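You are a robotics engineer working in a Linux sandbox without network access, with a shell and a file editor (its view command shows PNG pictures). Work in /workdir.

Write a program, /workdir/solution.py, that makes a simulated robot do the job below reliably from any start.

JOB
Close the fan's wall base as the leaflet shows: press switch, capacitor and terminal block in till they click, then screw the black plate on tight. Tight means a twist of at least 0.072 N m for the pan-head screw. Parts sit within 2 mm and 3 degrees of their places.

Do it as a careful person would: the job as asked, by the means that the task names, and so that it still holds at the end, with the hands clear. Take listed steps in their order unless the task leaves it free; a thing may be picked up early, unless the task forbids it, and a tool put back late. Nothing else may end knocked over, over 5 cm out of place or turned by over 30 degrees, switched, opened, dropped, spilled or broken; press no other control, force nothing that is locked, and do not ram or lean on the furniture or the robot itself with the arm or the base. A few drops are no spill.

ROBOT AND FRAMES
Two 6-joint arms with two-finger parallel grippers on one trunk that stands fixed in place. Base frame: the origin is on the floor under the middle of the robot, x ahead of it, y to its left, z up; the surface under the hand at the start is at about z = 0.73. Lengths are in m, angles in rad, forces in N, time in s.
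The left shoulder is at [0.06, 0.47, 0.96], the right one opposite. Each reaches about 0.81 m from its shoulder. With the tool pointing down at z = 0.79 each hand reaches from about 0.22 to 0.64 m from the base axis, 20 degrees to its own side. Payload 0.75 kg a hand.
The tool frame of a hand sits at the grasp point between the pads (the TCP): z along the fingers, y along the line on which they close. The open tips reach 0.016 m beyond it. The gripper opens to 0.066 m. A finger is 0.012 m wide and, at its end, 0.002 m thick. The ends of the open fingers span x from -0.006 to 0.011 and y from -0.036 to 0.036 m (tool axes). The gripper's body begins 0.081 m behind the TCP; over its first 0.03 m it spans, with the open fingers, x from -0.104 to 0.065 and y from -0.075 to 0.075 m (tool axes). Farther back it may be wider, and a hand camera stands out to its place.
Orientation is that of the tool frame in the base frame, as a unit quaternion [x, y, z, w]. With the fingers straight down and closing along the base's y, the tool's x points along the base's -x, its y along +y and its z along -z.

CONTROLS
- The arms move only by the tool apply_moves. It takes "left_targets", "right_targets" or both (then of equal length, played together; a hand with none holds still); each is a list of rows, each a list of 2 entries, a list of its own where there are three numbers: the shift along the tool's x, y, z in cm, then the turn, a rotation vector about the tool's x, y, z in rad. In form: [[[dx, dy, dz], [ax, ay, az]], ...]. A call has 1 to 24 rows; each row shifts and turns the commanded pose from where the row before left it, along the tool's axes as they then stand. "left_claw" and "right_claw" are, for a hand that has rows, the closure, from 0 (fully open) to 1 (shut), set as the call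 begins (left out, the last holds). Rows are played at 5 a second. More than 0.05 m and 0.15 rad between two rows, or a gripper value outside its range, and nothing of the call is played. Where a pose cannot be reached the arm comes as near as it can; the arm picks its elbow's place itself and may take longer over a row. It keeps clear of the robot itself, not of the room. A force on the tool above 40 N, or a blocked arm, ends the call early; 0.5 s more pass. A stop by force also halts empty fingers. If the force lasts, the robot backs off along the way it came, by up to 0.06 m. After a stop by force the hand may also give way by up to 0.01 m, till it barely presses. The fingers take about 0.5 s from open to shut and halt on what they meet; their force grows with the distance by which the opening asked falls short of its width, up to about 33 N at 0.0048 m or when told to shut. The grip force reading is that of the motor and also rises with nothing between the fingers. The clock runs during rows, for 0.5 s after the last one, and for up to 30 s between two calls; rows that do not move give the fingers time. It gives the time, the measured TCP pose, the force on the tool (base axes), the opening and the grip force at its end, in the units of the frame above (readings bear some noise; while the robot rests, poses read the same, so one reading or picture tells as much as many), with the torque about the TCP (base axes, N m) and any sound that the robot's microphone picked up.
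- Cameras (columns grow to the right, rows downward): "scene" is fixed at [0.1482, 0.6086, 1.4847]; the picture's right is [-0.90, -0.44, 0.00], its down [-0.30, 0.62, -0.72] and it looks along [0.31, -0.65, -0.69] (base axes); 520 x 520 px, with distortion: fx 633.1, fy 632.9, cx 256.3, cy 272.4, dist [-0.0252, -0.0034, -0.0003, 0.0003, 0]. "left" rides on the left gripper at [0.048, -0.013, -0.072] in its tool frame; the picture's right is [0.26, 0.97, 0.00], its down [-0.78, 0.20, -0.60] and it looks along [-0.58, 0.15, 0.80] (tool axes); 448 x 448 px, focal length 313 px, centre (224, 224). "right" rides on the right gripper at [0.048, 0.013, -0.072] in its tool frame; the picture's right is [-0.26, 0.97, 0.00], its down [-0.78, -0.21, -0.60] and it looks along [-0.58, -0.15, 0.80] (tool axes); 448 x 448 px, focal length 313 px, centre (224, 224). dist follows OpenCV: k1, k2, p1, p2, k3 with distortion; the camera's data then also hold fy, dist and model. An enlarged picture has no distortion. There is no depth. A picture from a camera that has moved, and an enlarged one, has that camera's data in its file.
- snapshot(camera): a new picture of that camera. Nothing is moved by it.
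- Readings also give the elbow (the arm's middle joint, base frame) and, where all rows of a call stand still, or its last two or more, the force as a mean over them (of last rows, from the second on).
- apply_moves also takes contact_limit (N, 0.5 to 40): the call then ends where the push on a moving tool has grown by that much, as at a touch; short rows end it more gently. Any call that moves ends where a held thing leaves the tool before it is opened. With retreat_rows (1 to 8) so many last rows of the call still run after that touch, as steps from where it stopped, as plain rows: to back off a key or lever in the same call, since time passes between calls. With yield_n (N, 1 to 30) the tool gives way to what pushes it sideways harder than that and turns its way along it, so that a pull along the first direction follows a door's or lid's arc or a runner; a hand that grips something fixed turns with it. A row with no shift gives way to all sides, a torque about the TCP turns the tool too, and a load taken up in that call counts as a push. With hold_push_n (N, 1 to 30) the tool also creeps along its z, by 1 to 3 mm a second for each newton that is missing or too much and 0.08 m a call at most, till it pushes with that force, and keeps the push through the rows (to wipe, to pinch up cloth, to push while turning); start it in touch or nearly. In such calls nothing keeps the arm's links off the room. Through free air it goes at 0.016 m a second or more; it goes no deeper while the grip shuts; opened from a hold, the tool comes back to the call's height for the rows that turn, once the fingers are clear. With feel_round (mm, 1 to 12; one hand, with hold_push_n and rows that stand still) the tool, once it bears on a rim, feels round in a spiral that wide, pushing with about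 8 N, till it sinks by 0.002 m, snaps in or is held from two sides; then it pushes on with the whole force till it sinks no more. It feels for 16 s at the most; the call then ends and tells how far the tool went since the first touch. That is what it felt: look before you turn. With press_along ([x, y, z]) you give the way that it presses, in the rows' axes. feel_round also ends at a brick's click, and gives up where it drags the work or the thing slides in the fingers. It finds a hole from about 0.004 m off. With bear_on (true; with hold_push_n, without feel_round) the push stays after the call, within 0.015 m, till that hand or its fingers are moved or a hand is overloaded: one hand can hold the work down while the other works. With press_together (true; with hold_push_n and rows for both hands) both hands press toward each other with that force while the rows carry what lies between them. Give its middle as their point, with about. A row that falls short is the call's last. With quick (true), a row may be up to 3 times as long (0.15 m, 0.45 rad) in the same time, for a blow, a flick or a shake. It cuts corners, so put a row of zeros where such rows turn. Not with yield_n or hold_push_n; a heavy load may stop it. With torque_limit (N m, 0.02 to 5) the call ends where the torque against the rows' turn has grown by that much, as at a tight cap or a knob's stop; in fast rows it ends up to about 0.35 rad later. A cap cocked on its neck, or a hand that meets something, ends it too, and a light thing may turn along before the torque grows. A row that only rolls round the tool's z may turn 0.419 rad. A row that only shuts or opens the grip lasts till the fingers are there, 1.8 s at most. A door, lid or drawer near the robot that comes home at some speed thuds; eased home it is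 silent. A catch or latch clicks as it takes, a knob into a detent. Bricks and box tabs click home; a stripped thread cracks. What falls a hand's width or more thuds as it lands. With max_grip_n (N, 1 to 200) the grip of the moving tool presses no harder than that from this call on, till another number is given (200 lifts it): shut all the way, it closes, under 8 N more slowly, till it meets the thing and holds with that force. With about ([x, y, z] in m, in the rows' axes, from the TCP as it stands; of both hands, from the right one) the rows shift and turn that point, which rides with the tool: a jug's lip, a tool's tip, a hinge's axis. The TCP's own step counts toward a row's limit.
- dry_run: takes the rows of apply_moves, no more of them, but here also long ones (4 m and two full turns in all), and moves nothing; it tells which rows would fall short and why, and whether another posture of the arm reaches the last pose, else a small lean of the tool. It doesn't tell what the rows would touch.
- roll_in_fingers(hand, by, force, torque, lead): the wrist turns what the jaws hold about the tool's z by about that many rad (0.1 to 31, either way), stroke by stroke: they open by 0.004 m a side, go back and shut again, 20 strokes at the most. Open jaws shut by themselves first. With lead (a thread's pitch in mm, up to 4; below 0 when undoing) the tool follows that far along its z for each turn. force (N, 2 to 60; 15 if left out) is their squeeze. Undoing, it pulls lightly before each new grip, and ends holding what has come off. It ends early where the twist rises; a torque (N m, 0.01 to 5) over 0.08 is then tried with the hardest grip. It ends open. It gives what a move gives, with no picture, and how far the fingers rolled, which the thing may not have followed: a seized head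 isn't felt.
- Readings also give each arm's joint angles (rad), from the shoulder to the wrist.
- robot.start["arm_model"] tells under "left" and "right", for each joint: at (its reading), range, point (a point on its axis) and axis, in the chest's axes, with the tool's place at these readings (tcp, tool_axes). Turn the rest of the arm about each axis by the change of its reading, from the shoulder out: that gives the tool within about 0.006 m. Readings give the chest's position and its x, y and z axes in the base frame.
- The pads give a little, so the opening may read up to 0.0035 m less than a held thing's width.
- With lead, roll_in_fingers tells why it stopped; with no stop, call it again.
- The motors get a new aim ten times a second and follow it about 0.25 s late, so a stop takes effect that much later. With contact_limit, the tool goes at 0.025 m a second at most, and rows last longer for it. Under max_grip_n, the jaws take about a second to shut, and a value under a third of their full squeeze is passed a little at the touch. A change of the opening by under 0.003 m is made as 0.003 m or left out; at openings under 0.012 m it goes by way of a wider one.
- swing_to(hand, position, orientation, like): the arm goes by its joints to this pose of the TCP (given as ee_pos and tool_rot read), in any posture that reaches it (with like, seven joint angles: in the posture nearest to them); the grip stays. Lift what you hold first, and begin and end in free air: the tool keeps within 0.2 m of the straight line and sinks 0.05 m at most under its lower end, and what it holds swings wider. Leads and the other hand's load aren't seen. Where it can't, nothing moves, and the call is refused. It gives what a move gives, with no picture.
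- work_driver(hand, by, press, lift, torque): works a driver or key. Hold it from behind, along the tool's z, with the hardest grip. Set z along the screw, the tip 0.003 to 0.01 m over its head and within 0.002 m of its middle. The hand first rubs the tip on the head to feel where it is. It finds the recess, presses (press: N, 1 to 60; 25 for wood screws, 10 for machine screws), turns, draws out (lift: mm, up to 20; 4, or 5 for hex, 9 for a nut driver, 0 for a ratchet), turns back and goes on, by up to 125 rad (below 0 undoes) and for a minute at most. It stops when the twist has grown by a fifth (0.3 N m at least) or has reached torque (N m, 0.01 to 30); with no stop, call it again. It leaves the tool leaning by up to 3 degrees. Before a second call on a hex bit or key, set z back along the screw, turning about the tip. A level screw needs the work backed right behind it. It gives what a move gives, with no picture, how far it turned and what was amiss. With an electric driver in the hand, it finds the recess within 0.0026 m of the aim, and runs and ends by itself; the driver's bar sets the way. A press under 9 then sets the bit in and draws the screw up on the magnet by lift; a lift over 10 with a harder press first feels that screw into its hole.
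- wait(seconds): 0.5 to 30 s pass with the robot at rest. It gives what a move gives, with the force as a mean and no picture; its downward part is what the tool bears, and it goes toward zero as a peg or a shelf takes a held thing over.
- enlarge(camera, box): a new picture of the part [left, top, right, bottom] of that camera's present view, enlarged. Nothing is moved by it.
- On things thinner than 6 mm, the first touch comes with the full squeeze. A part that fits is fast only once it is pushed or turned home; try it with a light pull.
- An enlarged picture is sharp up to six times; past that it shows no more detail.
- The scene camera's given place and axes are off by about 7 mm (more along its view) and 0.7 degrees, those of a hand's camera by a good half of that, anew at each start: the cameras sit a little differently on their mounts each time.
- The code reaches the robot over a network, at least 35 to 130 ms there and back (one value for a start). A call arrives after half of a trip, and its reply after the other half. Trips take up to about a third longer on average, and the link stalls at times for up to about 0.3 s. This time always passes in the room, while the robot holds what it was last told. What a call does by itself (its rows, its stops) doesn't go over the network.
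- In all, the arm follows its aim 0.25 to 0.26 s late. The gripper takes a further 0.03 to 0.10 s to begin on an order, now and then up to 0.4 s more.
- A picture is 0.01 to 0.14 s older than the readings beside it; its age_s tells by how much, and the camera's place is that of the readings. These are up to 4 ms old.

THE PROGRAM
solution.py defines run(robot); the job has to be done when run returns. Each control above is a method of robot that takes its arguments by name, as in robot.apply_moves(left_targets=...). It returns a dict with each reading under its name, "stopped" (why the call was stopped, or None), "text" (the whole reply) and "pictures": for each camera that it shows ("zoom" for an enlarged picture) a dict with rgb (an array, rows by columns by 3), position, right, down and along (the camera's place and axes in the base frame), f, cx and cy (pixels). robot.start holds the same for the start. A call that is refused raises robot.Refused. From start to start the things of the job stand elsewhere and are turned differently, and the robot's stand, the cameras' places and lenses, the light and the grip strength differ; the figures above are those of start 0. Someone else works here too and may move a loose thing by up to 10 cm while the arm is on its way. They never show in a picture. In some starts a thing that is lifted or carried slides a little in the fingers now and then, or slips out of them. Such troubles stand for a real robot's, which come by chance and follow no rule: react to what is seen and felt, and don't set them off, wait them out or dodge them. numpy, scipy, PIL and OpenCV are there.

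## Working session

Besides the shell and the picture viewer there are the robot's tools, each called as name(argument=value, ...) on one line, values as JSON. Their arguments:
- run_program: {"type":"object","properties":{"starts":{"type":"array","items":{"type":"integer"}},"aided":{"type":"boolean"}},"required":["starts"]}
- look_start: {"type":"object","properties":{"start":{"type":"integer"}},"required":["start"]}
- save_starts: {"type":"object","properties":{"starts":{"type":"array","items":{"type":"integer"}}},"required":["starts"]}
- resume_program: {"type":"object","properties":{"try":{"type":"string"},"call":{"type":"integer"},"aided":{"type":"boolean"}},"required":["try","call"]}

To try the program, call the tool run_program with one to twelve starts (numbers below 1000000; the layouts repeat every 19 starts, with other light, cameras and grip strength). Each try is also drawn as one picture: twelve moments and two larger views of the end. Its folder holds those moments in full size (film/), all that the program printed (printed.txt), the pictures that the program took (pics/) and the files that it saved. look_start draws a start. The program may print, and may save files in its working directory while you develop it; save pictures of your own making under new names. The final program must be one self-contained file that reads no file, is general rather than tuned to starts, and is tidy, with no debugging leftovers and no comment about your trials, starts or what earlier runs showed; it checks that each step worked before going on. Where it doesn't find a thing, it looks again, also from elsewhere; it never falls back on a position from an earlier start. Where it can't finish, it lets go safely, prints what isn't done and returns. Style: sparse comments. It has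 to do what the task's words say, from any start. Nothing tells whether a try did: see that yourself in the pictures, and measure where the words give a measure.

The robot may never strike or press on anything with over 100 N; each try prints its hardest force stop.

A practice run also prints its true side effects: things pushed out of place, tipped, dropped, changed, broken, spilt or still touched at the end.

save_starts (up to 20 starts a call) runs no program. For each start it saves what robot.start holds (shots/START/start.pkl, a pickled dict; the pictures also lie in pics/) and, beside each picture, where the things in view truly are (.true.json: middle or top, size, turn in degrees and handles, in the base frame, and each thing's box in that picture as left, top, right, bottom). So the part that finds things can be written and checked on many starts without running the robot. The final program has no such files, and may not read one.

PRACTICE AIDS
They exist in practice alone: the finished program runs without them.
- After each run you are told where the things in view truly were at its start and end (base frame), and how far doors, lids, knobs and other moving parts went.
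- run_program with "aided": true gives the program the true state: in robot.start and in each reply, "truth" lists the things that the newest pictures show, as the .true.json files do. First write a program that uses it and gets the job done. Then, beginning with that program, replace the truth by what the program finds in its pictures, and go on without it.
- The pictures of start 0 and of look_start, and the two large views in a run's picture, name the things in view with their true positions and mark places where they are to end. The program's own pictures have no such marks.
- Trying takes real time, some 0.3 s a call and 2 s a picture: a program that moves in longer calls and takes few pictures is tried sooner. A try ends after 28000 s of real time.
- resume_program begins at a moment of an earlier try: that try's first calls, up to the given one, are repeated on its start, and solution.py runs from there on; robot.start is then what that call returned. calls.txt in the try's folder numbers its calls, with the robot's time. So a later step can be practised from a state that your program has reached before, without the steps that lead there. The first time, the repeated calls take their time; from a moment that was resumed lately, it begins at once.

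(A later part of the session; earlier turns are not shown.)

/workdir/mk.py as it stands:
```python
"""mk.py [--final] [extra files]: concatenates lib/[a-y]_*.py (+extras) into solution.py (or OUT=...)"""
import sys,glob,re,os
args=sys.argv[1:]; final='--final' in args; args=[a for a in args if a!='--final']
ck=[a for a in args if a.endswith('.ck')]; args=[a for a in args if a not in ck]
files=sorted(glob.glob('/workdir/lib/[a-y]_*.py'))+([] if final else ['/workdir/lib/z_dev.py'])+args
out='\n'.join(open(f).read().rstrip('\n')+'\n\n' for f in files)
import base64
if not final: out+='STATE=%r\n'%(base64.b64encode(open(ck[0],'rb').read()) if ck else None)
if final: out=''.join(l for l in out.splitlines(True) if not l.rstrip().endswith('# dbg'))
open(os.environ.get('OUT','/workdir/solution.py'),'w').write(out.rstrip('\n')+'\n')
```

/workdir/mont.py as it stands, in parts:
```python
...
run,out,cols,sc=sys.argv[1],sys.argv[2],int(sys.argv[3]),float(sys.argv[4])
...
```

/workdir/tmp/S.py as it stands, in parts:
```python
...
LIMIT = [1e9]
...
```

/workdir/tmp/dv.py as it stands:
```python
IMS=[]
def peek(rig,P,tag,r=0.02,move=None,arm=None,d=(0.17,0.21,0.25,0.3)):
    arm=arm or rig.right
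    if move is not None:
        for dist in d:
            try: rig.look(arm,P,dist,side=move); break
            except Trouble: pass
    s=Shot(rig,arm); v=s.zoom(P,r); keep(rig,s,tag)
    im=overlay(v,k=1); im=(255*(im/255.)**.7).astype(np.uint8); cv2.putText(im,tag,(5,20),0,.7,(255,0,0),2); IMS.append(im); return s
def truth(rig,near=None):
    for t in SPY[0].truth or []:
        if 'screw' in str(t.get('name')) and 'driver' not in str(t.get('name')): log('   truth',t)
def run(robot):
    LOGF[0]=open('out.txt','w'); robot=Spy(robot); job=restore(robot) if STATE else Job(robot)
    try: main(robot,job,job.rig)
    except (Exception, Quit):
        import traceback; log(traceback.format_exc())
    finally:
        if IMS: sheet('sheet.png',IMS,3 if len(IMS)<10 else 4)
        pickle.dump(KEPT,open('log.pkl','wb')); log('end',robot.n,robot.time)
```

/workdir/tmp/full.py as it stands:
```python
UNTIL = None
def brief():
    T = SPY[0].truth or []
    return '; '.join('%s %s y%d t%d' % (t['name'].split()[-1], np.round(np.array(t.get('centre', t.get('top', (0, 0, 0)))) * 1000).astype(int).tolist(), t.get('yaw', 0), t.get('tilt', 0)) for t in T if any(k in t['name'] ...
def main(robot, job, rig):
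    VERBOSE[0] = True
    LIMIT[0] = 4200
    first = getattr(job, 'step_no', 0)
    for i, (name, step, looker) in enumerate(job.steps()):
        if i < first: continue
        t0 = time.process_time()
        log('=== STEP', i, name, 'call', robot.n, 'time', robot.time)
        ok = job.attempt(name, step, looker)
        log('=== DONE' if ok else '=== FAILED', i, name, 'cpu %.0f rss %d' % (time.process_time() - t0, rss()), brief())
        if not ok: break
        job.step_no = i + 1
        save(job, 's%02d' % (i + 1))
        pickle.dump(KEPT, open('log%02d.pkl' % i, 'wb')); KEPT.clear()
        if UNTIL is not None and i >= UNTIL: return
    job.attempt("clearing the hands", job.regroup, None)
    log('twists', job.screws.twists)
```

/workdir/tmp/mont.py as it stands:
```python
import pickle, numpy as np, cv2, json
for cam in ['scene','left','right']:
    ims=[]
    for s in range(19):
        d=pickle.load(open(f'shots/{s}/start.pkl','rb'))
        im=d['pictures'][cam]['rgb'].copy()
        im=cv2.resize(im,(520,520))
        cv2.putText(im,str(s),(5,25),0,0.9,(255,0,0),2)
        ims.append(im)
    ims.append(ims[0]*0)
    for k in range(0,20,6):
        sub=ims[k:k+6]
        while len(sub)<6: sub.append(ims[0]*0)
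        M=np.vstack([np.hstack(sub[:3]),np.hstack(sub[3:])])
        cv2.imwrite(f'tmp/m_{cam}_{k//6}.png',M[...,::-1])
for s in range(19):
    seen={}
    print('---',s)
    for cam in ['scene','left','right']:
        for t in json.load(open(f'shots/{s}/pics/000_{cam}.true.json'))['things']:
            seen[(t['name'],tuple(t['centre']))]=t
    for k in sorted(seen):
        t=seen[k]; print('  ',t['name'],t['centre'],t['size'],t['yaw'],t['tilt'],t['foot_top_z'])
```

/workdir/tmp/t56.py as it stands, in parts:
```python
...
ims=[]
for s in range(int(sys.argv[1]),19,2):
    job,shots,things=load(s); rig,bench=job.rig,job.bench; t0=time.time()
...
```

```bash
cd /workdir/tmp; cat mem.sh; sed -n 19,30p sv.py; ps aux | tail -8 | cut -c1-150; ls -la /workdir/tmp/mem*
```

```text
while true; do echo "$(date +%T) $(free -m | awk '/Mem/{print $3}') $(ps -eo rss,pcpu,cmd | grep -i python | grep -v grep | awk '{printf "%d ", $1/1024}')"; sleep 20; done > /workdir/tmp/mem.log
        v=w.local(point); f=w.f/max(v[2],.02); half=int(np.clip(radius*f,38,224))
        left,top=(int(c) for c in np.clip(224+f*v[:2]-half,0,448-2*half))
        c=cv2.resize(self.big[top*4:top*4+8*half,left*4:left*4+8*half],(448,448),interpolation=cv2.INTER_CUBIC).clip(0,None)
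        c=255*c**(1/2.2); c=np.clip(c*np.clip(80/c.mean(),.6,1.8),0,255); k=224/half
        view=View(dict(rgb=c,f=w.f*k,cx=(w.centre[0]+.5-left)*k,cy=(w.centre[1]+.5-top)*k),w.pose,self.white); view.hide_fingers(self.tool,self.gap,.7*MM); return view
KINDS={k.name:k for k in (*PARTS,SCREW)}
def load(s):
    S.STATE=base64.b64encode(open(folder(s)+'s02.ck','rb').read()); job=restore(None)
    L=pickle.load(open(folder(s)+'log.pkl','rb'))
    things={}
    for d in L:
        if d['tag']=='close':
agent     4084  0.0  0.0   5972  2996 ?        S    02:24   0:00 bash /dev/fd/3
agent     4088  0.0  0.1   7112  4212 ?        R    02:24   0:00 ps aux
agent     4089  0.0  0.0   7696  3308 ?        S    02:24   0:00 tail -8
agent     4090  0.0  0.0   7696  3424 ?        S    02:24   0:00 cut -c1-150
root     10571  0.3  0.0      0     0 ?        I    Dec29   0:31 [kdamond.0]
root     28960  0.0  0.0      0     0 ?        I    01:09   0:00 [kworker/u8:2-ext4-rsv-conversion]
root     30983  0.0  0.0      0     0 ?        I    00:32   0:00 [kworker/u8:0-events_unbound]
root     31677  0.0  0.0      0     0 ?        I    01:12   0:00 [kworker/0:1-virtio_vsock]
-rw-r--r-- 1 agent agent 195 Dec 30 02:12 /workdir/tmp/mem.sh
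```

```bash
cd /workdir/tmp; rm mem.sh; sed -i 's/view.hide_fingers(self.tool,self.gap,.7\*MM); return view/view.hide_fingers(self.tool,self.gap,.7*MM); self.views.append(view); return view/' sv.py; sed 's/range(int(sys.argv\[1\]),19,2)/[2]/' t56.py > t63.py; timeout 300 python t63.py 0 | tail -5
```

```text
Traceback (most recent call last):
  File "/workdir/tmp/t63.py", line 13, in <module>
    z=dict(DBG)[th]
      ~~~~~~~~~^^^^
KeyError: <S.Thing object at 0x7f2966737620>
```

```bash
cd /workdir/tmp; sed -i '/z=dict(DBG)/d; /ims.append(crop/d' t63.py; timeout 300 python t63.py 0 | tail -5; cd ..; python mk.py tmp/dv.py tmp/full.py && python chk.py solution.py
```

```text
2 33s ['FALSE terminal block [671 132 761] 0.91']
rss 316
```

run_program(starts=[0,2,3,4,5,8,9,12,15,17], aided=true)

```text
start 0: the program ran to its end; ended at 2642 s after 1680 calls; force stops 1, the hardest at 40 N; side effects: none; picture: runs/057_start0/film.png
truly, at the start (base frame, m): black hanger plate middle [0.481, -0.304, 0.748], turned 176.0 degrees; rotary switch block middle [0.593, 0.128, 0.756], turned -18.0 degrees; plug-in capacitor middle [0.463, 0.116, 0.746], turned -152.0 degrees; terminal block middle [0.591, 0.313, 0.747], turned -136.0 degrees; pan-head screw middle [0.542, 0.237, 0.743], turned -41.0 degrees; pan-head screw middle [0.523, 0.325, 0.743], turned -135.0 degrees; pan-head screw middle [0.412, 0.254, 0.733], turned -167.0 degrees; pan-head screw middle [0.6, 0.2, 0.743], turned 2.0 degrees; open base housing middle [0.513, -0.054, 0.769], turned -90.0 degrees; cradle board middle [0.513, -0.058, 0.749], turned -90.0 degrees; green screwdriver middle [0.451, 0.247, 0.754], turned -90.0 degrees; wall base leaflet middle [0.746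, -0.083, 0.863], turned -91.0 degrees
truly, at the end (base frame, m): black hanger plate middle [0.504, -0.042, 0.796], turned -87.0 degrees; terminal block middle [0.506, -0.09, 0.771], turned -88.0 degrees; pan-head screw middle [0.487, -0.141, 0.787], turned 97.0 degrees; pan-head screw middle [0.543, 0.052, 0.787], turned 75.0 degrees; pan-head screw middle [0.457, 0.048, 0.787], turned 129.0 degrees; pan-head screw middle [0.531, -0.139, 0.787], turned 157.0 degrees; green screwdriver middle [0.428, 0.244, 0.754], turned -88.0 degrees; yellow t-shirt middle [0.729, -0.453, 0.765], its own corners (two of the hem, then the upper outer ends) [[0.81, -0.458, 0.732], [0.734, -0.476, 0.731], [0.713, -0.355, 0.731], [0.79, -0.526, 0.733]], the middle of its top edge [0.637, -0.4, 0.732], 17% lying open

start 2: the program ran to its end; ended at 1486 s after 808 calls; force stops 0; side effects: none; picture: runs/057_start2/film.png
truly, at the start (base frame, m): black hanger plate middle [0.424, -0.445, 0.748], turned -4.0 degrees; rotary switch block middle [0.61, 0.014, 0.756], turned 20.0 degrees; plug-in capacitor middle [0.571, 0.077, 0.751], turned -90.0 degrees; terminal block middle [0.544, 0.158, 0.747], turned -69.0 degrees; pan-head screw middle [0.502, 0.162, 0.742], turned -54.0 degrees; pan-head screw middle [0.537, 0.051, 0.742], turned 66.0 degrees; pan-head screw middle [0.562, 0.036, 0.742], turned -102.0 degrees; pan-head screw middle [0.41, 0.102, 0.737], turned 179.0 degrees; open base housing middle [0.513, -0.204, 0.769], turned -90.0 degrees; cradle board middle [0.513, -0.208, 0.749], turned -90.0 degrees; green screwdriver middle [0.451, 0.097, 0.754], turned -90.0 degrees; wall base leaflet middle [0.753, -0.262, 0.863], turned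 -97.0 degrees
truly, at the end (base frame, m): black hanger plate middle [0.466, -0.176, 0.778], turned -92.0 degrees; rotary switch block middle [0.433, 0.089, 0.763], turned 86.0 degrees; plug-in capacitor middle [0.429, 0.034, 0.772], turned -95.0 degrees; terminal block middle [0.425, -0.019, 0.771], turned -94.0 degrees; pan-head screw middle [0.33, 0.088, 0.733], turned -30.0 degrees; open base housing middle [0.428, 0.018, 0.769], turned -94.0 degrees
laying the plate on: the plate does not go in between the rim
laying the plate on: a move was stopped: stopped in row 8 (right hand): the held thing left the tool; the commanded pose is now the measured one
laying the plate on: the plate cannot be gripped where it lies
laying the plate on: the plate cannot be gripped where it lies
laying the plate on: the plate cannot be gripped where it lies
laying the plate on: the plate cannot be gripped where it lies
laying the plate on: the plate cannot be gripped where it lies
laying the plate on: the plate cannot be gripped where it lies

start 3: the program ran to its end; ended at 2564 s after 1673 calls; force stops 0; side effects: none; picture: runs/057_start3/film.png
truly, at the start (base frame, m): black hanger plate middle [0.406, -0.423, 0.748], turned -153.0 degrees; rotary switch block middle [0.562, 0.085, 0.756], turned 0.0 degrees; plug-in capacitor middle [0.475, 0.285, 0.746], turned 158.0 degrees; terminal block middle [0.531, 0.195, 0.747], turned -61.0 degrees; pan-head screw middle [0.563, 0.146, 0.733], turned 26.0 degrees; pan-head screw middle [0.486, 0.217, 0.742], turned -67.0 degrees; pan-head screw middle [0.374, 0.062, 0.742], turned -156.0 degrees; pan-head screw middle [0.352, 0.038, 0.733], turned -18.0 degrees; open base housing middle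 [0.463, -0.104, 0.769], turned -90.0 degrees; green screwdriver middle [0.401, 0.197, 0.754], turned -90.0 degrees; cradle board middle [0.463, -0.108, 0.749], turned -90.0 degrees; wall base leaflet middle [0.72, -0.123, 0.863], turned -91.0 degrees
truly, at the end (base frame, m): black hanger plate middle [0.48, -0.004, 0.796], turned -98.0 degrees; pan-head screw middle [0.605, 0.151, 0.733], turned 53.0 degrees; pan-head screw middle [0.536, 0.081, 0.79], turned -28.0 degrees; pan-head screw middle [0.451, 0.093, 0.787], turned 49.0 degrees; pan-head screw middle [0.541, 0.068, 0.794], turned 21.0 degrees; green screwdriver middle [0.458, 0.294, 0.754], turned -99.0 degrees; yellow t-shirt middle [0.679, -0.503, 0.765], its own corners (two of the hem, then the upper outer ends) [[0.76, -0.508, 0.732], [0.684, -0.526, 0.731], [0.663, -0.405, 0.731], [0.74, -0.576, 0.733]], the middle of its top edge [0.587, -0.45, 0.732], 17% lying open; blue shorts middle [0.706, 0.281, 0.764], its own corners (two of the hem, then the upper outer ends) [[0.755, 0.274, 0.731], [0.75, 0.392, 0.731], [0.645, 0.4, 0.733], [0.617, 0.255, 0.733]], the middle of its top edge [0.691, 0.359, 0.731], 17% lying open
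pressing in the switch: the switch has shifted in the fingers
fastening screw 2: the screw has slipped
fastening screw 2: a screw does not go home
fastening screw 2: a place is beyond the left arm's reach
fastening screw 2: a place is beyond the left arm's reach
fastening screw 2: a place is beyond the left arm's reach
fastening screw 2: a place is beyond the left arm's reach
fastening screw 2: a place is beyond the left arm's reach
fastening screw 2: a place is beyond the left arm's reach

start 4: the program ran to its end; ended at 4200 s after 2289 calls; force stops 1, the hardest at 40 N; side effects: wb screw0 is still touched; picture: runs/057_start4/film.png
truly, at the start (base frame, m): black hanger plate middle [0.453, -0.48, 0.748], turned -105.0 degrees; rotary switch block middle [0.535, 0.052, 0.761], turned -117.0 degrees; plug-in capacitor middle [0.549, 0.179, 0.746], turned -123.0 degrees; terminal block middle [0.469, 0.218, 0.747], turned -166.0 degrees; pan-head screw middle [0.407, 0.019, 0.742], turned -69.0 degrees; pan-head screw middle [0.356, -0.01, 0.733], turned -27.0 degrees; pan-head screw middle [0.552, 0.24, 0.742], turned 70.0 degrees; pan-head screw middle [0.521, 0.244, 0.742], turned -113.0 degrees; green screwdriver middle [0.401, 0.147, 0.754], turned -90.0 degrees; open base housing middle [0.463, -0.154, 0.769], turned -90.0 degrees; cradle board middle [0.463, -0.158, 0.749], turned -90.0 degrees; wall base leaflet middle [0.688, -0.142, 0.863], turned -87.0 degrees
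truly, at the end (base frame, m): black hanger plate middle [0.413, 0.031, 0.796], turned -93.0 degrees; pan-head screw middle [0.429, -0.068, 0.787], turned 79.0 degrees; pan-head screw middle [0.461, 0.12, 0.787], turned 111.0 degrees; pan-head screw middle [0.385, -0.066, 0.787], turned 62.0 degrees; pan-head screw middle [0.375, 0.125, 0.787], turned 73.0 degrees; open base housing middle [0.412, 0.02, 0.769], turned -93.0 degrees; cradle board middle [0.411, 0.017, 0.749], turned -93.0 degrees; green screwdriver middle [0.367, 0.325, 0.754], turned -94.0 degrees; wall base leaflet middle [0.688, -0.142, 0.863], turned -87.0 degrees; blue shorts middle [0.702, 0.233, 0.763], its own corners (two of the hem, then the upper outer ends) [[0.754, 0.224, 0.731], [0.749, 0.341, 0.731], [0.641, 0.356, 0.733], [0.614, 0.206, 0.733]], the middle of its top edge [0.685, 0.311, 0.731], 18% lying open
bringing the board near: a move was stopped: stopped in row 3 (right hand): the force on the tool passed its limit at 40 N (the readings are from after the stop); the commanded pose is now the measured one
pressing in the capacitor: the capacitor does not click home
fastening screw 1: the fingers do not get round the screw
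fastening screw 1: the fingers do not get round the screw
fastening screw 1: a screw's head cannot be seen
fastening screw 1: the screw does not go into its hole
fastening screw 2: the fingers do not get round the screw
fastening screw 2: the screw does not go into its hole

start 5: the program ran to its end; ended at 3111 s after 1816 calls; force stops 1, the hardest at 47 N; side effects: none; picture: runs/057_start5/film.png
truly, at the start (base frame, m): black hanger plate middle [0.456, -0.407, 0.748], turned -162.0 degrees; rotary switch block middle [0.552, 0.124, 0.756], turned 70.0 degrees; plug-in capacitor middle [0.554, 0.201, 0.746], turned 31.0 degrees; terminal block middle [0.608, 0.234, 0.747], turned 77.0 degrees; pan-head screw middle [0.413, 0.116, 0.734], turned 39.0 degrees; pan-head screw middle [0.626, 0.278, 0.733], turned -21.0 degrees; green screwdriver middle [0.451, 0.197, 0.754], turned -90.0 degrees; open base housing middle [0.513, -0.104, 0.769], turned -90.0 degrees; cradle board middle [0.513, -0.108, 0.749], turned -90.0 degrees; wall base leaflet middle [0.776, -0.147, 0.863], turned -88.0 degrees; blue shorts middle [0.752, 0.283, 0.763], its own corners (two of the hem, then the upper outer ends) [[0.804, 0.274, 0.731], [0.799, 0.391, 0.731], [0.691, 0.405, 0.733], [0.664, 0.256, 0.733]], the middle of its top edge [0.736, 0.361, 0.731], 18% lying open
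truly, at the end (base frame, m): black hanger plate middle [0.499, -0.087, 0.796], turned -86.0 degrees; pan-head screw middle [0.484, -0.187, 0.787], turned 114.0 degrees; pan-head screw middle [0.536, 0.007, 0.787], turned 94.0 degrees; pan-head screw middle [0.528, -0.184, 0.787], turned 107.0 degrees; pan-head screw middle [0.45, 0.002, 0.787], turned -53.0 degrees; green screwdriver middle [0.419, 0.199, 0.754], turned -86.0 degrees; open base housing middle [0.5, -0.098, 0.769], turned -86.0 degrees; cradle board middle [0.5, -0.101, 0.749], turned -86.0 degrees
fastening screw 1: the fingers did not close on the screw
fastening screw 2: a move was stopped: stopped in row 5 (left hand): the force on the tool passed its limit at 47 N (the readings are from after the stop); the commanded pose is now the measured one

start 8: the program ran to its end; ended at 4107 s after 2276 calls; force stops 1, the hardest at 47 N; side effects: none; picture: runs/057_start8/film.png
truly, at the start (base frame, m): black hanger plate middle [0.478, -0.429, 0.748], turned -83.0 degrees; rotary switch block middle [0.582, 0.081, 0.747], turned 5.0 degrees; plug-in capacitor middle [0.468, 0.284, 0.746], turned -130.0 degrees; terminal block middle [0.521, 0.257, 0.75], turned -90.0 degrees; pan-head screw middle [0.566, 0.283, 0.733], turned 35.0 degrees; pan-head screw middle [0.575, 0.138, 0.734], turned 53.0 degrees; pan-head screw middle [0.362, 0.028, 0.733], turned -142.0 degrees; pan-head screw middle [0.582, 0.214, 0.733], turned -96.0 degrees; green screwdriver middle [0.401, 0.197, 0.754], turned -90.0 degrees; open base housing middle [0.463, -0.104, 0.769], turned -90.0 degrees; cradle board middle [0.463, -0.108, 0.749], turned -90.0 degrees; blue shorts middle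 [0.702, 0.283, 0.763], its own corners (two of the hem, then the upper outer ends) [[0.754, 0.274, 0.731], [0.749, 0.391, 0.731], [0.641, 0.405, 0.733], [0.614, 0.256, 0.733]], the middle of its top edge [0.686, 0.361, 0.731], 18% lying open
truly, at the end (base frame, m): black hanger plate middle [0.457, -0.1, 0.796], turned -89.0 degrees; pan-head screw middle [0.437, -0.198, 0.787], turned 147.0 degrees; pan-head screw middle [0.481, -0.197, 0.787], turned 169.0 degrees; pan-head screw middle [0.499, -0.007, 0.787], turned 23.0 degrees; pan-head screw middle [0.413, -0.008, 0.787], turned 108.0 degrees; green screwdriver middle [0.39, 0.19, 0.754], turned -89.0 degrees; open base housing middle [0.457, -0.11, 0.769], turned -89.0 degrees; cradle board middle [0.456, -0.114, 0.749], turned -89.0 degrees; yellow t-shirt middle [0.679, -0.503, 0.765], its own corners (two of the hem, then the upper outer ends) [[0.76, -0.508, 0.732], [0.684, -0.526, 0.731], [0.663, -0.405, 0.731], [0.74, -0.576, 0.733]], the middle of its top edge [0.587, -0.45, 0.732], 17% lying open; blue shorts middle [0.702, 0.283, 0.763], its own corners (two of the hem, then the upper outer ends) [[0.754, 0.274, 0.731], [0.749, 0.391, 0.731], [0.641, 0.405, 0.733], [0.614, 0.256, 0.733]], the middle of its top edge [0.686, 0.361, 0.731], 18% lying open
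fastening screw 1: a screw's head cannot be seen
fastening screw 3: the screw does not go into its hole
fastening screw 3: the screw does not go into its hole
fastening screw 3: a move was stopped: stopped in row 5 (left hand): the force on the tool passed its limit at 47 N (the readings are from after the stop); the commanded pose is now the measured one
fastening screw 4: the screw has slipped

start 9: the program ran to its end; ended at 2747 s after 1667 calls; force stops 0; side effects: none; picture: runs/057_start9/film.png
truly, at the start (base frame, m): black hanger plate middle [0.463, -0.403, 0.748], turned -90.0 degrees; rotary switch block middle [0.518, 0.114, 0.761], turned -113.0 degrees; plug-in capacitor middle [0.563, 0.167, 0.745], turned 52.0 degrees; terminal block middle [0.52, 0.241, 0.747], turned -111.0 degrees; pan-head screw middle [0.4, 0.078, 0.742], turned 150.0 degrees; pan-head screw middle [0.359, 0.232, 0.738], turned 137.0 degrees; pan-head screw middle [0.488, 0.174, 0.742], turned 133.0 degrees; pan-head screw middle [0.447, 0.262, 0.742], turned 157.0 degrees; green screwdriver middle [0.401, 0.197, 0.754], turned -90.0 degrees; open base housing middle [0.463, -0.104, 0.769], turned -90.0 degrees; cradle board middle [0.463, -0.108, 0.749], turned -90.0 degrees
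truly, at the end (base frame, m): black hanger plate middle [0.445, -0.085, 0.796], turned -89.0 degrees; pan-head screw middle [0.486, 0.007, 0.787], turned 95.0 degrees; pan-head screw middle [0.4, 0.006, 0.787], turned -123.0 degrees; pan-head screw middle [0.469, -0.183, 0.787], turned 54.0 degrees; pan-head screw middle [0.425, -0.184, 0.787], turned -55.0 degrees; green screwdriver middle [0.377, 0.203, 0.754], turned -89.0 degrees; open base housing middle [0.445, -0.096, 0.769], turned -89.0 degrees; cradle board middle [0.444, -0.1, 0.749], turned -89.0 degrees; yellow t-shirt middle [0.679, -0.503, 0.765], its own corners (two of the hem, then the upper outer ends) [[0.76, -0.508, 0.732], [0.684, -0.526, 0.731], [0.663, -0.405, 0.731], [0.74, -0.576, 0.733]], the middle of its top edge [0.587, -0.45, 0.732], 17% lying open; blue shorts middle [0.702, 0.283, 0.763], its own corners (two of the hem, then the upper outer ends) [[0.754, 0.274, 0.731], [0.749, 0.391, 0.731], [0.641, 0.405, 0.733], [0.614, 0.256, 0.733]], the middle of its top edge [0.686, 0.361, 0.731], 18% lying open
pressing in the capacitor: the capacitor has shifted in the fingers
fastening screw 3: a hole in the plate cannot be seen

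start 12: the program ran to its end; ended at 2545 s after 1543 calls; force stops 0; side effects: none; picture: runs/057_start12/film.png
truly, at the start (base frame, m): black hanger plate middle [0.563, -0.353, 0.748], turned -90.0 degrees; rotary switch block middle [0.599, 0.154, 0.761], turned 50.0 degrees; plug-in capacitor middle [0.651, 0.237, 0.746], turned 73.0 degrees; terminal block middle [0.553, 0.341, 0.747], turned 9.0 degrees; pan-head screw middle [0.478, 0.106, 0.742], turned -168.0 degrees; pan-head screw middle [0.661, 0.09, 0.738], turned 21.0 degrees; pan-head screw middle [0.63, 0.307, 0.742], turned -28.0 degrees; pan-head screw middle [0.53, 0.123, 0.742], turned -171.0 degrees; green screwdriver middle [0.501, 0.247, 0.754], turned -90.0 degrees; open base housing middle [0.563, -0.054, 0.769], turned -90.0 degrees; cradle board middle [0.563, -0.058, 0.749], turned -90.0 degrees
truly, at the end (base frame, m): black hanger plate middle [0.553, -0.037, 0.796], turned -88.0 degrees; terminal block middle [0.555, -0.085, 0.771], turned 92.0 degrees; pan-head screw middle [0.506, 0.053, 0.787], turned 87.0 degrees; pan-head screw middle [0.591, 0.057, 0.787], turned 47.0 degrees; pan-head screw middle [0.579, -0.134, 0.787], turned 114.0 degrees; pan-head screw middle [0.536, -0.136, 0.787], turned 99.0 degrees; green screwdriver middle [0.476, 0.251, 0.754], turned -88.0 degrees

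start 15: the program ran to its end; ended at 2697 s after 1598 calls; force stops 0; side effects: none; picture: runs/057_start15/film.png
truly, at the start (base frame, m): black hanger plate middle [0.463, -0.453, 0.748], turned -90.0 degrees; rotary switch block middle [0.531, 0.088, 0.756], turned -122.0 degrees; plug-in capacitor middle [0.554, 0.131, 0.746], turned 28.0 degrees; terminal block middle [0.483, 0.185, 0.747], turned -83.0 degrees; pan-head screw middle [0.509, 0.246, 0.743], turned -5.0 degrees; pan-head screw middle [0.396, 0.014, 0.743], turned 83.0 degrees; pan-head screw middle [0.58, 0.195, 0.733], turned 110.0 degrees; pan-head screw middle [0.459, 0.024, 0.743], turned -52.0 degrees; green screwdriver middle [0.401, 0.147, 0.754], turned -90.0 degrees; open base housing middle [0.463, -0.154, 0.769], turned -90.0 degrees; cradle board middle [0.463, -0.158, 0.749], turned -90.0 degrees; wall base leaflet middle [0.678, -0.123, 0.863], turned -92.0 degrees; blue shorts middle [0.702, 0.233, 0.763], its own corners (two of the hem, then the upper outer ends) [[0.754, 0.224, 0.731], [0.749, 0.341, 0.731], [0.641, 0.355, 0.733], [0.614, 0.206, 0.733]], the middle of its top edge [0.686, 0.311, 0.731], 18% lying open
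truly, at the end (base frame, m): black hanger plate middle [0.455, -0.142, 0.796], turned -88.0 degrees; terminal block middle [0.457, -0.19, 0.771], turned 92.0 degrees; pan-head screw middle [0.41, -0.052, 0.787], turned 62.0 degrees; pan-head screw middle [0.496, -0.049, 0.787], turned 65.0 degrees; green screwdriver middle [0.383, 0.147, 0.754], turned -88.0 degrees; open base housing middle [0.456, -0.153, 0.769], turned -88.0 degrees; cradle board middle [0.455, -0.156, 0.749], turned -88.0 degrees; yellow t-shirt middle [0.679, -0.553, 0.765], its own corners (two of the hem, then the upper outer ends) [[0.76, -0.558, 0.732], [0.684, -0.576, 0.731], [0.663, -0.455, 0.731], [0.74, -0.626, 0.733]], the middle of its top edge [0.587, -0.5, 0.732], 17% lying open

start 17: the program ran to its end; ended at 869 s after 424 calls; force stops 0; side effects: none; picture: runs/057_start17/film.png
truly, at the start (base frame, m): black hanger plate middle [0.484, -0.336, 0.748], turned -179.0 degrees; rotary switch block middle [0.568, 0.147, 0.761], turned -90.0 degrees; plug-in capacitor middle [0.597, 0.236, 0.746], turned -161.0 degrees; terminal block middle [0.571, 0.307, 0.75], turned -90.0 degrees; pan-head screw middle [0.579, 0.267, 0.743], turned -173.0 degrees; pan-head screw middle [0.401, 0.166, 0.733], turned 87.0 degrees; pan-head screw middle [0.615, 0.189, 0.733], turned -25.0 degrees; pan-head screw middle [0.543, 0.303, 0.743], turned 12.0 degrees; open base housing middle [0.513, -0.054, 0.769], turned -90.0 degrees; cradle board middle [0.513, -0.058, 0.749], turned -90.0 degrees; green screwdriver middle [0.451, 0.247, 0.754], turned -90.0 degrees; wall base leaflet middle [0.746, -0.106, 0.863], turned -95.0 degrees
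truly, at the end (base frame, m): black hanger plate middle [0.484, -0.336, 0.748], turned -179.0 degrees; rotary switch block middle [0.568, 0.147, 0.761], turned -90.0 degrees; plug-in capacitor middle [0.597, 0.236, 0.746], turned -161.0 degrees; terminal block middle [0.571, 0.307, 0.75], turned -90.0 degrees; pan-head screw middle [0.579, 0.267, 0.743], turned -173.0 degrees; pan-head screw middle [0.543, 0.303, 0.743], turned 12.0 degrees; green screwdriver middle [0.451, 0.247, 0.754], turned -90.0 degrees
calibrating: the left camera does not find the housing
calibrating: the left camera does not find the housing
calibrating: the left camera does not find the housing
calibrating: the left camera does not find the housing
calibrating: the left camera does not find the housing
calibrating: the left camera does not find the housing
calibrating: the left camera does not find the housing
calibrating: the left camera does not find the housing
```

```bash
cd /workdir
cp -r lib lib_bak_057; for s in 0 2 3 4 5 8 9 12 15 17; do echo "##### $s"; grep -a "=== STEP\|^end\|^twists" runs/057_start$s/out.txt | awk '/STEP/{printf "%s:%d ", $3, $NF} /^end/{print $0} /^twists/{gsub(/np.float64/,""); print}' | cut -c1-260; grep -a "=== DONE\|=== FAIL" runs/057_start$s/out.txt | tail -1 | grep -ao "rss [0-9]*"; done; grep -a "^probe" runs/057_start*/out.txt | sed 's/runs.057_start//; s/out.txt:probe//' | awk -F'[][(), ]+' '{k=$1 $3 $4; if(k!=p){printf "\n%s %s %s:", $1,$3,$4}; p=k; printf " %s z%s t%s;", $2,$(NF-3),$(NF-1)}' | cut -c1-150
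```

```text
##### 0
0:0 1:107 2:187 3:236 end [-1.88 -6.6  -0.36]
end [-0.11 10.21 -0.28]
4:442 end [-1.53 -8.55 -0.51]
end [-1.47 11.67 -0.35]
5:571 end [-3.42 -9.4   0.23]
end [-1.43 14.75 -0.  ]
6:744 7:839 8:1264 9:1651 10:2131 11:2587 twists {(-43, 92): (0.11607142857142858), (43, 92): (0.09964285714285716), (-22, -98): (0.09607142857142857), (22, -98): (0.11214285714285716)}
end 1680 2642.4
rss 226
##### 2
0:0 1:105 2:185 3:239 end [-0.07 -7.69  0.59]
end [-0.68  9.05  0.59]
4:419 end [-1.58 -8.7   0.16]
end [ 0.53 11.08  0.36]
5:538 end [ -0.32 -11.43   1.57]
end [ 1.13 13.1   1.75]
6:737 twists {}
end 808 1485.5
rss 220
##### 3
0:0 1:108 2:179 3:224 end [-0.61 -7.9   0.52]
end [-1.3   9.13  0.52]
4:656 end [-0.89 -9.09  0.18]
end [-0.69 10.34  0.52]
5:768 end [ -0.89 -11.71   1.17]
end [-0.29 13.43  1.03]
6:941 7:1040 8:1394 twists {(-43, 92): (0.09249999999999997)}
end 1673 2563.8
rss 271
##### 4
0:0 1:110 2:233 3:283 end [-1.35 -7.66  0.53]
end [0.   8.56 0.59]
4:583 end [-1.56 -8.44  0.06]
end [-0.98 11.97 -0.28]
5:902 end [ -1.04 -11.9    0.72]
end [ 0.29 13.36  0.85]
6:1116 7:1216 8:2441 9:3357 10:3895 end 2289 4200.2
rss 279
##### 5
0:0 1:104 2:181 3:225 end [-2.1  -5.73 -0.26]
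end [-0.44  9.4  -0.3 ]
4:389 end [-0.96 -7.98 -0.58]
end [-1.54 11.77 -0.57]
5:643 end [ -0.13 -11.03  -0.09]
end [ 0.13 14.95 -0.12]
6:833 7:933 8:1478 9:2223 10:2651 11:3056 twists {(-43, 92): (0.16000000000000003), (43, 92): (0.12321428571428572), (-22, -98): (0.14821428571428572), (22, -98): (0.0975)}
end 1816 3110.8
rss 249
##### 8
0:0 1:101 2:173 3:215 end [-1.4  -7.36  0.26]
end [-1.05  9.99  0.43]
4:391 end [ 0.07 -7.84 -0.49]
end [-1.25 10.85 -0.43]
5:591 end [ -1.85 -12.09  -4.16]
end [ 0.97 12.52 -4.66]
6:736 7:833 8:1365 9:1767 10:3277 11:4050 twists {(-43, 92): (0.13285714285714287), (43, 92): (0.07535714285714287), (-22, -98): (0.12285714285714285), (22, -98): (0.12107142857142857)}
end 2276 4107.4
rss 299
##### 9
0:0 1:105 2:184 3:232 end [-0.81 -7.97  0.08]
end [-0.88  8.66 -0.07]
4:370 end [-1.57 -7.92 -0.38]
end [-1.3  11.13 -0.34]
5:666 end [ -0.57 -11.39   0.28]
end [ 0.83 13.78  0.12]
6:846 7:950 8:1386 9:1803 10:2319 11:2690 twists {(-43, 92): (0.10250000000000002), (43, 92): (0.09178571428571429), (-22, -98): (0.07749999999999999), (22, -98): (0.10285714285714286)}
end 1667 2747.0
rss 229
##### 12
0:0 1:104 2:195 3:227 end [-0.1  -7.29  0.52]
end [-1.19  8.66  0.14]
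4:358 end [-1.19 -8.59  0.23]
end [-0.14 12.02 -0.1 ]
5:552 end [ -0.81 -11.6    1.15]
end [-1.47 14.16  1.18]
6:749 7:852 8:1238 9:1639 10:2101 11:2453 twists {(-43, 92): (0.12892857142857145), (43, 92): (0.11285714285714285), (-22, -98): (0.10464285714285712), (22, -98): (0.12892857142857145)}
end 1543 2545.3
rss 233
##### 15
0:0 1:104 2:183 3:230 end [-1.93 -8.57  0.62]
end [-0.82  8.16  0.61]
4:413 end [-1.17 -9.31  0.13]
end [-0.26 11.28 -0.04]
5:609 end [-1.7  -9.62  1.52]
end [-0.87 13.8   0.85]
6:810 7:914 8:1335 9:1734 10:2212 11:2649 twists {(-43, 92): (0.12321428571428569), (43, 92): (0.14571428571428569), (-22, -98): (0.12249999999999998), (22, -98): (0.13142857142857145)}
end 1598 2697.1
rss 225
##### 17
0:0 twists {}
end 424 869.3
rss 195

0/ 'rotary switch: clicked z0.763 t0; harder z0.763 t0; end z0.763 t0; end z0.763 t0;
0/ 'plug-in capacitor': clicked z0.773 t1; harder z0.772 t1; end z0.772 t1; end z0.772 t0;
0/ 'terminal block': clicked z0.771 t0; harder z0.771 t0; end z0.771 t0; end z0.771 t0;
12/ 'rotary switch: clicked z0.763 t0; harder z0.763 t0; end z0.763 t0; end z0.763 t0;
12/ 'plug-in capacitor': clicked z0.773 t1; harder z0.772 t0; end z0.772 t0; end z0.772 t0;
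12/ 'terminal block': clicked z0.771 t0; harder z0.771 t0; end z0.771 t0; end z0.771 t0;
15/ 'rotary switch: clicked z0.763 t0; harder z0.763 t0; end z0.763 t0; end z0.763 t0;
15/ 'plug-in capacitor': clicked z0.773 t1; harder z0.772 t0; end z0.772 t0; end z0.772 t0;
15/ 'terminal block': clicked z0.771 t0; harder z0.771 t0; end z0.771 t0; end z0.771 t0;
2/ 'rotary switch: clicked z0.763 t0; harder z0.763 t0; end z0.763 t0; end z0.763 t0;
2/ 'plug-in capacitor': clicked z0.772 t1; harder z0.772 t0; end z0.772 t0; end z0.772 t0;
2/ 'terminal block': clicked z0.771 t0; harder z0.771 t0; end z0.771 t0; end z0.771 t0;
3/ 'rotary switch: clicked z0.763 t0; harder z0.763 t0; end z0.763 t0; end z0.763 t0;
3/ 'plug-in capacitor': clicked z0.772 t2; harder z0.772 t0; end z0.772 t0; end z0.772 t0;
3/ 'terminal block': clicked z0.771 t0; harder z0.771 t0; end z0.771 t0; end z0.771 t0;
4/ 'rotary switch: clicked z0.763 t0; harder z0.763 t0; end z0.763 t0; end z0.763 t0;
4/ 'plug-in capacitor': clicked z0.773 t2; harder z0.772 t1; end z0.772 t0; end z0.772 t0;
4/ 'terminal block': clicked z0.771 t0; harder z0.771 t0; end z0.771 t0; end z0.771 t0;
5/ 'rotary switch: clicked z0.763 t0; harder z0.763 t0; end z0.763 t0; end z0.763 t0;
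5/ 'plug-in capacitor': clicked z0.773 t3; harder z0.772 t0; end z0.772 t0; end z0.772 t0;
5/ 'terminal block': clicked z0.771 t0; harder z0.771 t0; end z0.771 t0; end z0.771 t0;
8/ 'rotary switch: clicked z0.763 t0; harder z0.763 t0; end z0.763 t0; end z0.763 t0;
8/ 'plug-in capacitor': clicked z0.772 t2; harder z0.772 t0; end z0.772 t0; end z0.772 t1;
8/ 'terminal block': clicked z0.771 t1; harder z0.771 t1; end z0.771 t0; end z0.771 t0;
9/ 'rotary switch: clicked z0.763 t0; harder z0.763 t0; end z0.763 t0; end z0.763 t0;
9/ 'plug-in capacitor': clicked z0.773 t3; harder z0.772 t1; end z0.772 t0; end z0.772 t0;
9/ 'terminal block': clicked z0.771 t0; harder z0.771 t0; end z0.771 t0; end z0.771 t0;
```

```bash
cd /workdir; head -50 runs/057_start17/out.txt | cut -c1-160; echo; grep -av "^register\|^notice\|^settle" runs/057_start2/out.txt | awk '/=== STEP 6/{f=1} f' | cut -c1-170 | head -80
```

```text
=== STEP 0 calibrating call 0 time 0
lens right [ 0.01 -4.32 -1.85 -3.45 -4.44 -1.03] 0.878
register right 0 unsure 148.1 share 0.93 odd 1.0
white [0.98 1.   1.03] [145.17 148.05 152.42]
register right 0 unsure 3.3 share 0.95 odd 1.9
register right 0 unsure 5.8 share 1.00 odd 2.5
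register right 0 unsure 1.4 share 0.94 odd 0.9
register right 0 unsure 1.0 share 0.99 odd 1.3
register right 0 unsure 0.9 share 0.99 odd 0.9
lens left [  1.4   -1.27  -5.9   -4.95 -10.39  17.34] 0.58
register left 0 unsure 42.3 share 0.97 odd 1.1
white [1.04 1.   0.96] [95.41 91.96 88.07]
register left 0 unsure 1.3 share 1.00 odd 1.4
register left 0 unsure 3.7 share 0.32 odd 3.0
register left 0 unsure 2.3 share 0.10 odd 1.7
register left 0 unsure 1.7 share 0.19 odd 0.9
register left 0 unsure 1.3 share 1.00 odd 4.4
TROUBLE calibrating : the left camera does not find the housing call 48 
register right 0 unsure 1.1 share 0.92 odd 1.0
register right 0 unsure 0.9 share 0.96 odd 0.5
register right 0 unsure 1.0 share 1.00 odd 1.7
register right 0 unsure 0.9 share 0.94 odd 0.9
register right 0 unsure 0.8 share 0.99 odd 1.1
register right 0 unsure 0.8 share 0.97 odd 1.1
register left 0 unsure 1.2 share 0.98 odd 1.5
register left 0 unsure 0.9 share 0.99 odd 1.4
register left 0 unsure 2.6 share 0.13 odd 1.3
register left 0 unsure 1.8 share 0.12 odd 1.2
register left 0 unsure 1.4 share 0.22 odd 1.0
register left 0 unsure 0.9 share 1.00 odd 1.9
TROUBLE calibrating : the left camera does not find the housing call 101 
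register right 0 unsure 1.1 share 0.92 odd 1.1
register right 0 unsure 0.9 share 0.96 odd 0.6
register right 0 unsure 0.9 share 0.99 odd 1.3
register right 0 unsure 0.9 share 0.94 odd 0.9
register right 0 unsure 0.8 share 0.99 odd 1.1
register right 0 unsure 0.8 share 0.96 odd 0.8
register left 0 unsure 1.1 share 0.98 odd 1.0
register left 0 unsure 0.9 share 0.99 odd 1.5
register left 0 unsure 2.3 share 0.20 odd 2.9
register left 0 unsure 1.7 share 0.12 odd 1.7
register left 0 unsure 1.3 share 0.21 odd 2.0
register left 0 unsure 0.8 share 0.99 odd 1.6
TROUBLE calibrating : the left camera does not find the housing call 154 
register right 0 unsure 1.0 share 0.91 odd 1.1
register right 0 unsure 0.8 share 0.96 odd 1.1
register right 0 unsure 0.9 share 0.99 odd 1.3
register right 0 unsure 0.8 share 0.95 odd 1.4
register right 0 unsure 0.8 share 0.99 odd 1.1
register right 0 unsure 0.8 share 0.97 odd 1.1

=== STEP 6 laying the plate on call 450 time 737.9
plate spot [ 0.33 -0.22  0.68 -0.05 -0.05  1.43] score 0.47 share 0.88
plate [ 330.59 -216.28  684.71  -56.96  -55.89 1425.48] share 0.81
plate pregrasp [-0.41 -0.92  0.09  0.84 -0.18  0.06] 1.0
plate hold [  0.19   0.75   1.62 -25.31  -4.29  -4.22] share 0.98 gap 27.2
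plate hold [-1.47 -3.23 -2.27 -2.39  9.57 -7.07] share 0.93 gap 27.2
plate hover [ 1.04 -0.92 12.17  3.34  2.85 -3.12]
plate low [ -0.52  -1.01   7.34 -14.07   7.87  -1.7 ]
plate lean [ 0.3   0.76  6.58  8.06  0.01 -4.24]
plate lean [ 0.33  0.94  6.49 10.91  0.95 -5.11]
plate lean [ 0.94  0.77  6.28 10.4  -2.83 -0.45]
plate hold [  0.2    0.37  -0.26 -18.35  -3.34  -1.9 ] share 1.00 gap 27.2
plate hover [-2.69 -1.38  8.52 -8.7   2.69  5.39]
plate hover [-0.12  2.14 13.09  6.17  1.02 -4.58]
plate low [-0.85  0.22  4.68 10.26  4.24  3.49]
plate lean [ 0.15 -0.44  3.61  2.15 -3.56  5.06]
plate lean [ 0.97  0.28  3.62  1.32 -3.59  2.58]
plate lean [ 1.1   0.51  3.51  4.44 -4.34  3.08]
plate hold [  0.03  -0.64   0.48 -36.35   1.51  -4.23] share 1.00 gap 27.2
plate hover [-1.99 -0.31 11.81 -4.25 -0.14  2.  ]
plate low [ -0.55   0.72   6.17 -10.81  12.28  12.27]
plate lean [ 1.38  2.06  3.5   5.85 -3.37 -0.28]
plate lean [ 0.99  1.66  3.49  3.98 -2.08 -0.88]
plate lean [ 1.68  1.52  3.41  3.7  -4.09 -2.35]
plate hold [ -0.16  -1.27   1.04 -42.32  -0.26  -1.9 ] share 1.00 gap 27.2
plate hover [-1.91 -1.26 10.66 -1.73  9.21  0.53]
plate low [-0.46  0.44  6.38 -3.95 17.79  6.92]
plate lean [0.77 1.95 4.01 5.23 0.37 2.2 ]
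plate lean [ 1.17  2.17  3.87  6.87 -5.    0.96]
plate lean [ 1.5   2.35  3.87  6.32 -6.63  1.53]
plate hold [ -0.25  -1.73   1.51 -58.79  -0.6   -2.14] share 0.95 gap 27.2
plate hover [ 0.77  0.71 13.76  3.11 -3.72  4.5 ]
plate low [-1.25  3.33  9.13 25.12  3.95 13.59]
plate lean [  1.3    3.18   6.4   11.24 -11.29   6.1 ]
plate lean [  1.34   4.22   6.06  15.61 -10.37   1.33]
plate lean [  1.55   4.88   3.91  13.59 -12.     0.7 ]
TROUBLE laying the plate on : the plate does not go in between the rim call 550 
plate spot [ 0.41 -0.27  0.68  0.01  0.   -0.07] score 0.62 share 0.97
plate [ 410.37 -274.33  683.19    1.9     0.7   -67.02] share 0.98
plate pregrasp [0.04 0.17 0.27 0.24 1.54 0.23] 1.0
plate hold [-0.71  0.04 -0.25  1.39  1.84  1.38] share 1.00 gap 27.2
  [585 apply_moves t=991] stopped in row 8 (right hand): the held thing left the tool; the commanded pose is now the measured one
TROUBLE laying the plate on : a move was stopped: stopped in row 8 (right hand): the held thing left the tool; the commanded pose is now the measured one call 586 
plate spot [ 0.47 -0.16  0.73 -0.09 -0.01 -0.09] score 0.50 share 0.41
plate spot [ 0.47 -0.17  0.69  0.24  0.05 -0.04] score 0.43 share 0.66
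plate [ 474.21 -166.34  692.34  246.6    50.84  -40.04] share 0.27
plate spot [ 0.36 -0.28  0.69 -0.17 -0.14 -3.06] score 0.26 share 0.22
plate spot [ 0.46 -0.18  0.68 -0.04  0.01  0.  ] score 0.35 share 0.37
plate spot [ 0.39 -0.46  0.68  0.05  0.02 -1.81] score 0.25 share 0.48
plate spot [ 0.43  0.01  0.74 -0.07 -0.13 -2.87] score 0.34 share 0.36
plate spot [ 0.46 -0.16  0.72  0.23  0.21 -0.02] score 0.61 share 1.00
plate [ 457.74 -162.94  716.44  223.94  204.99  -21.  ] share 0.87
TROUBLE laying the plate on : the plate cannot be gripped where it lies call 620 
plate spot [ 0.47 -0.17  0.69  0.1   0.04 -0.11] score 0.40 share 0.26
plate spot [ 0.47 -0.17  0.69  0.24  0.06 -0.04] score 0.43 share 0.65
plate [ 474.1  -166.12  691.36  258.9    56.68  -37.45] share 0.28
plate spot [ 0.36 -0.28  0.69 -0.05 -0.11 -3.07] score 0.27 share 0.22
plate spot [ 0.47 -0.18  0.7  -0.07 -0.04 -0.05] score 0.35 share 0.31
plate spot [ 0.26 -0.29  0.69  0.02 -0.05  0.08] score 0.22 share 0.25
plate spot [ 0.43  0.03  0.74  0.02 -0.04 -0.08] score 0.38 share 0.64
plate [433.17  26.68 735.01  21.48 -19.01 -77.55] share 0.52
plate spot [ 0.46 -0.16  0.72  0.23  0.21 -0.02] score 0.58 share 1.00
plate [ 457.96 -162.91  716.44  225.47  203.58  -21.51] share 0.87
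TROUBLE laying the plate on : the plate cannot be gripped where it lies call 659 
plate spot [ 0.47 -0.17  0.69  0.11  0.05 -0.11] score 0.39 share 0.28
plate spot [ 0.47 -0.17  0.69  0.24  0.06 -0.04] score 0.44 share 0.67
plate [ 475.3  -166.49  690.43  254.42   41.33  -41.21] share 0.28
plate spot [ 0.36 -0.29  0.68 -0.07 -0.2  -3.07] score 0.26 share 0.25
plate spot [ 0.46 -0.17  0.71  0.08  0.14 -0.03] score 0.36 share 0.50
plate [ 458.14 -162.69  716.02  224.33  200.61  -22.36] share 0.88
TROUBLE laying the plate on : the plate cannot be gripped where it lies call 686 
plate spot [ 0.47 -0.18  0.69 -0.13 -0.03 -0.1 ] score 0.40 share 0.47
plate spot [ 0.47 -0.17  0.69  0.23  0.06 -0.04] score 0.43 share 0.66
plate [ 473.92 -166.76  693.11  244.51   56.07  -41.68] share 0.27
plate spot [ 0.36 -0.28  0.69 -0.05 -0.15 -3.06] score 0.26 share 0.19
plate spot [ 0.46 -0.18  0.68 -0.02 -0.    0.  ] score 0.36 share 0.36
plate spot [ 0.38 -0.47  0.68 -0.    0.   -1.81] score 0.22 share 0.48
plate spot [ 0.44  0.03  0.74  0.02 -0.06 -0.08] score 0.39 share 0.67
plate [432.93  26.79 734.95  22.22 -17.47 -77.86] share 0.46
plate spot [ 0.46 -0.16  0.72  0.22  0.21 -0.02] score 0.62 share 1.00
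```

```bash
cd /workdir; ls runs/057_start17/pics | grep -v json | head -40; cat mont.py; python - <<'E'
import cv2,glob,numpy as np
f=sorted(glob.glob('/workdir/runs/057_start17/pics/*left.png'))[:8]
print(f)
ims=[cv2.resize(cv2.imread(p),(400,400)) for p in f]
while len(ims)%4: ims.append(ims[0]*0)
cv2.imwrite('/workdir/tmp/out.png',np.vstack([np.hstack(ims[i:i+4]) for i in range(0,len(ims),4)]))
E
```

```text
000_left.png
000_right.png
000_scene.png
006_right.png
007_zoom.png
009_right.png
010_zoom.png
019_right.png
020_zoom.png
023_right.png
024_zoom.png
027_right.png
028_zoom.png
031_right.png
032_zoom.png
039_left.png
040_zoom.png
042_left.png
043_zoom.png
049_left.png
050_zoom.png
053_left.png
054_zoom.png
057_left.png
058_zoom.png
062_left.png
063_zoom.png
075_right.png
076_zoom.png
078_right.png
080_zoom.png
086_right.png
088_zoom.png
090_right.png
091_zoom.png
094_right.png
095_zoom.png
097_right.png
098_zoom.png
104_left.png
import sys,cv2,numpy as np,glob
# mont.py run out cols scale ids...
run,out,cols,sc=sys.argv[1],sys.argv[2],int(sys.argv[3]),float(sys.argv[4])
d=glob.glob(f'/workdir/runs/{run}*')[0]
ims=[]
for i in sys.argv[5:]:
    for f in sorted(glob.glob(f'{d}/pics/{int(i):03d}_*.png')):
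        im=cv2.resize(cv2.imread(f),(int(448*sc),int(448*sc)),interpolation=cv2.INTER_CUBIC if sc>=1 else cv2.INTER_AREA)
        cv2.putText(im,i,(3,16),0,0.55,(0,0,255),1); ims.append(im)
while len(ims)%cols: ims.append(ims[0]*0)
cv2.imwrite(f'/workdir/tmp/{out}.png',np.vstack([np.hstack(ims[i:i+cols]) for i in range(0,len(ims),cols)]))
['/workdir/runs/057_start17/pics/000_left.png', '/workdir/runs/057_start17/pics/039_left.png', '/workdir/runs/057_start17/pics/042_left.png', '/workdir/runs/057_start17/pics/049_left.png', '/workdir/runs/057_start17/pics/053_left.png', '/workdir/runs/057_start17/pics/057_left.png', '/workdir/runs/057_start17/pics/062_left.png', '/workdir/runs/057_start17/pics/104_left.png']
```

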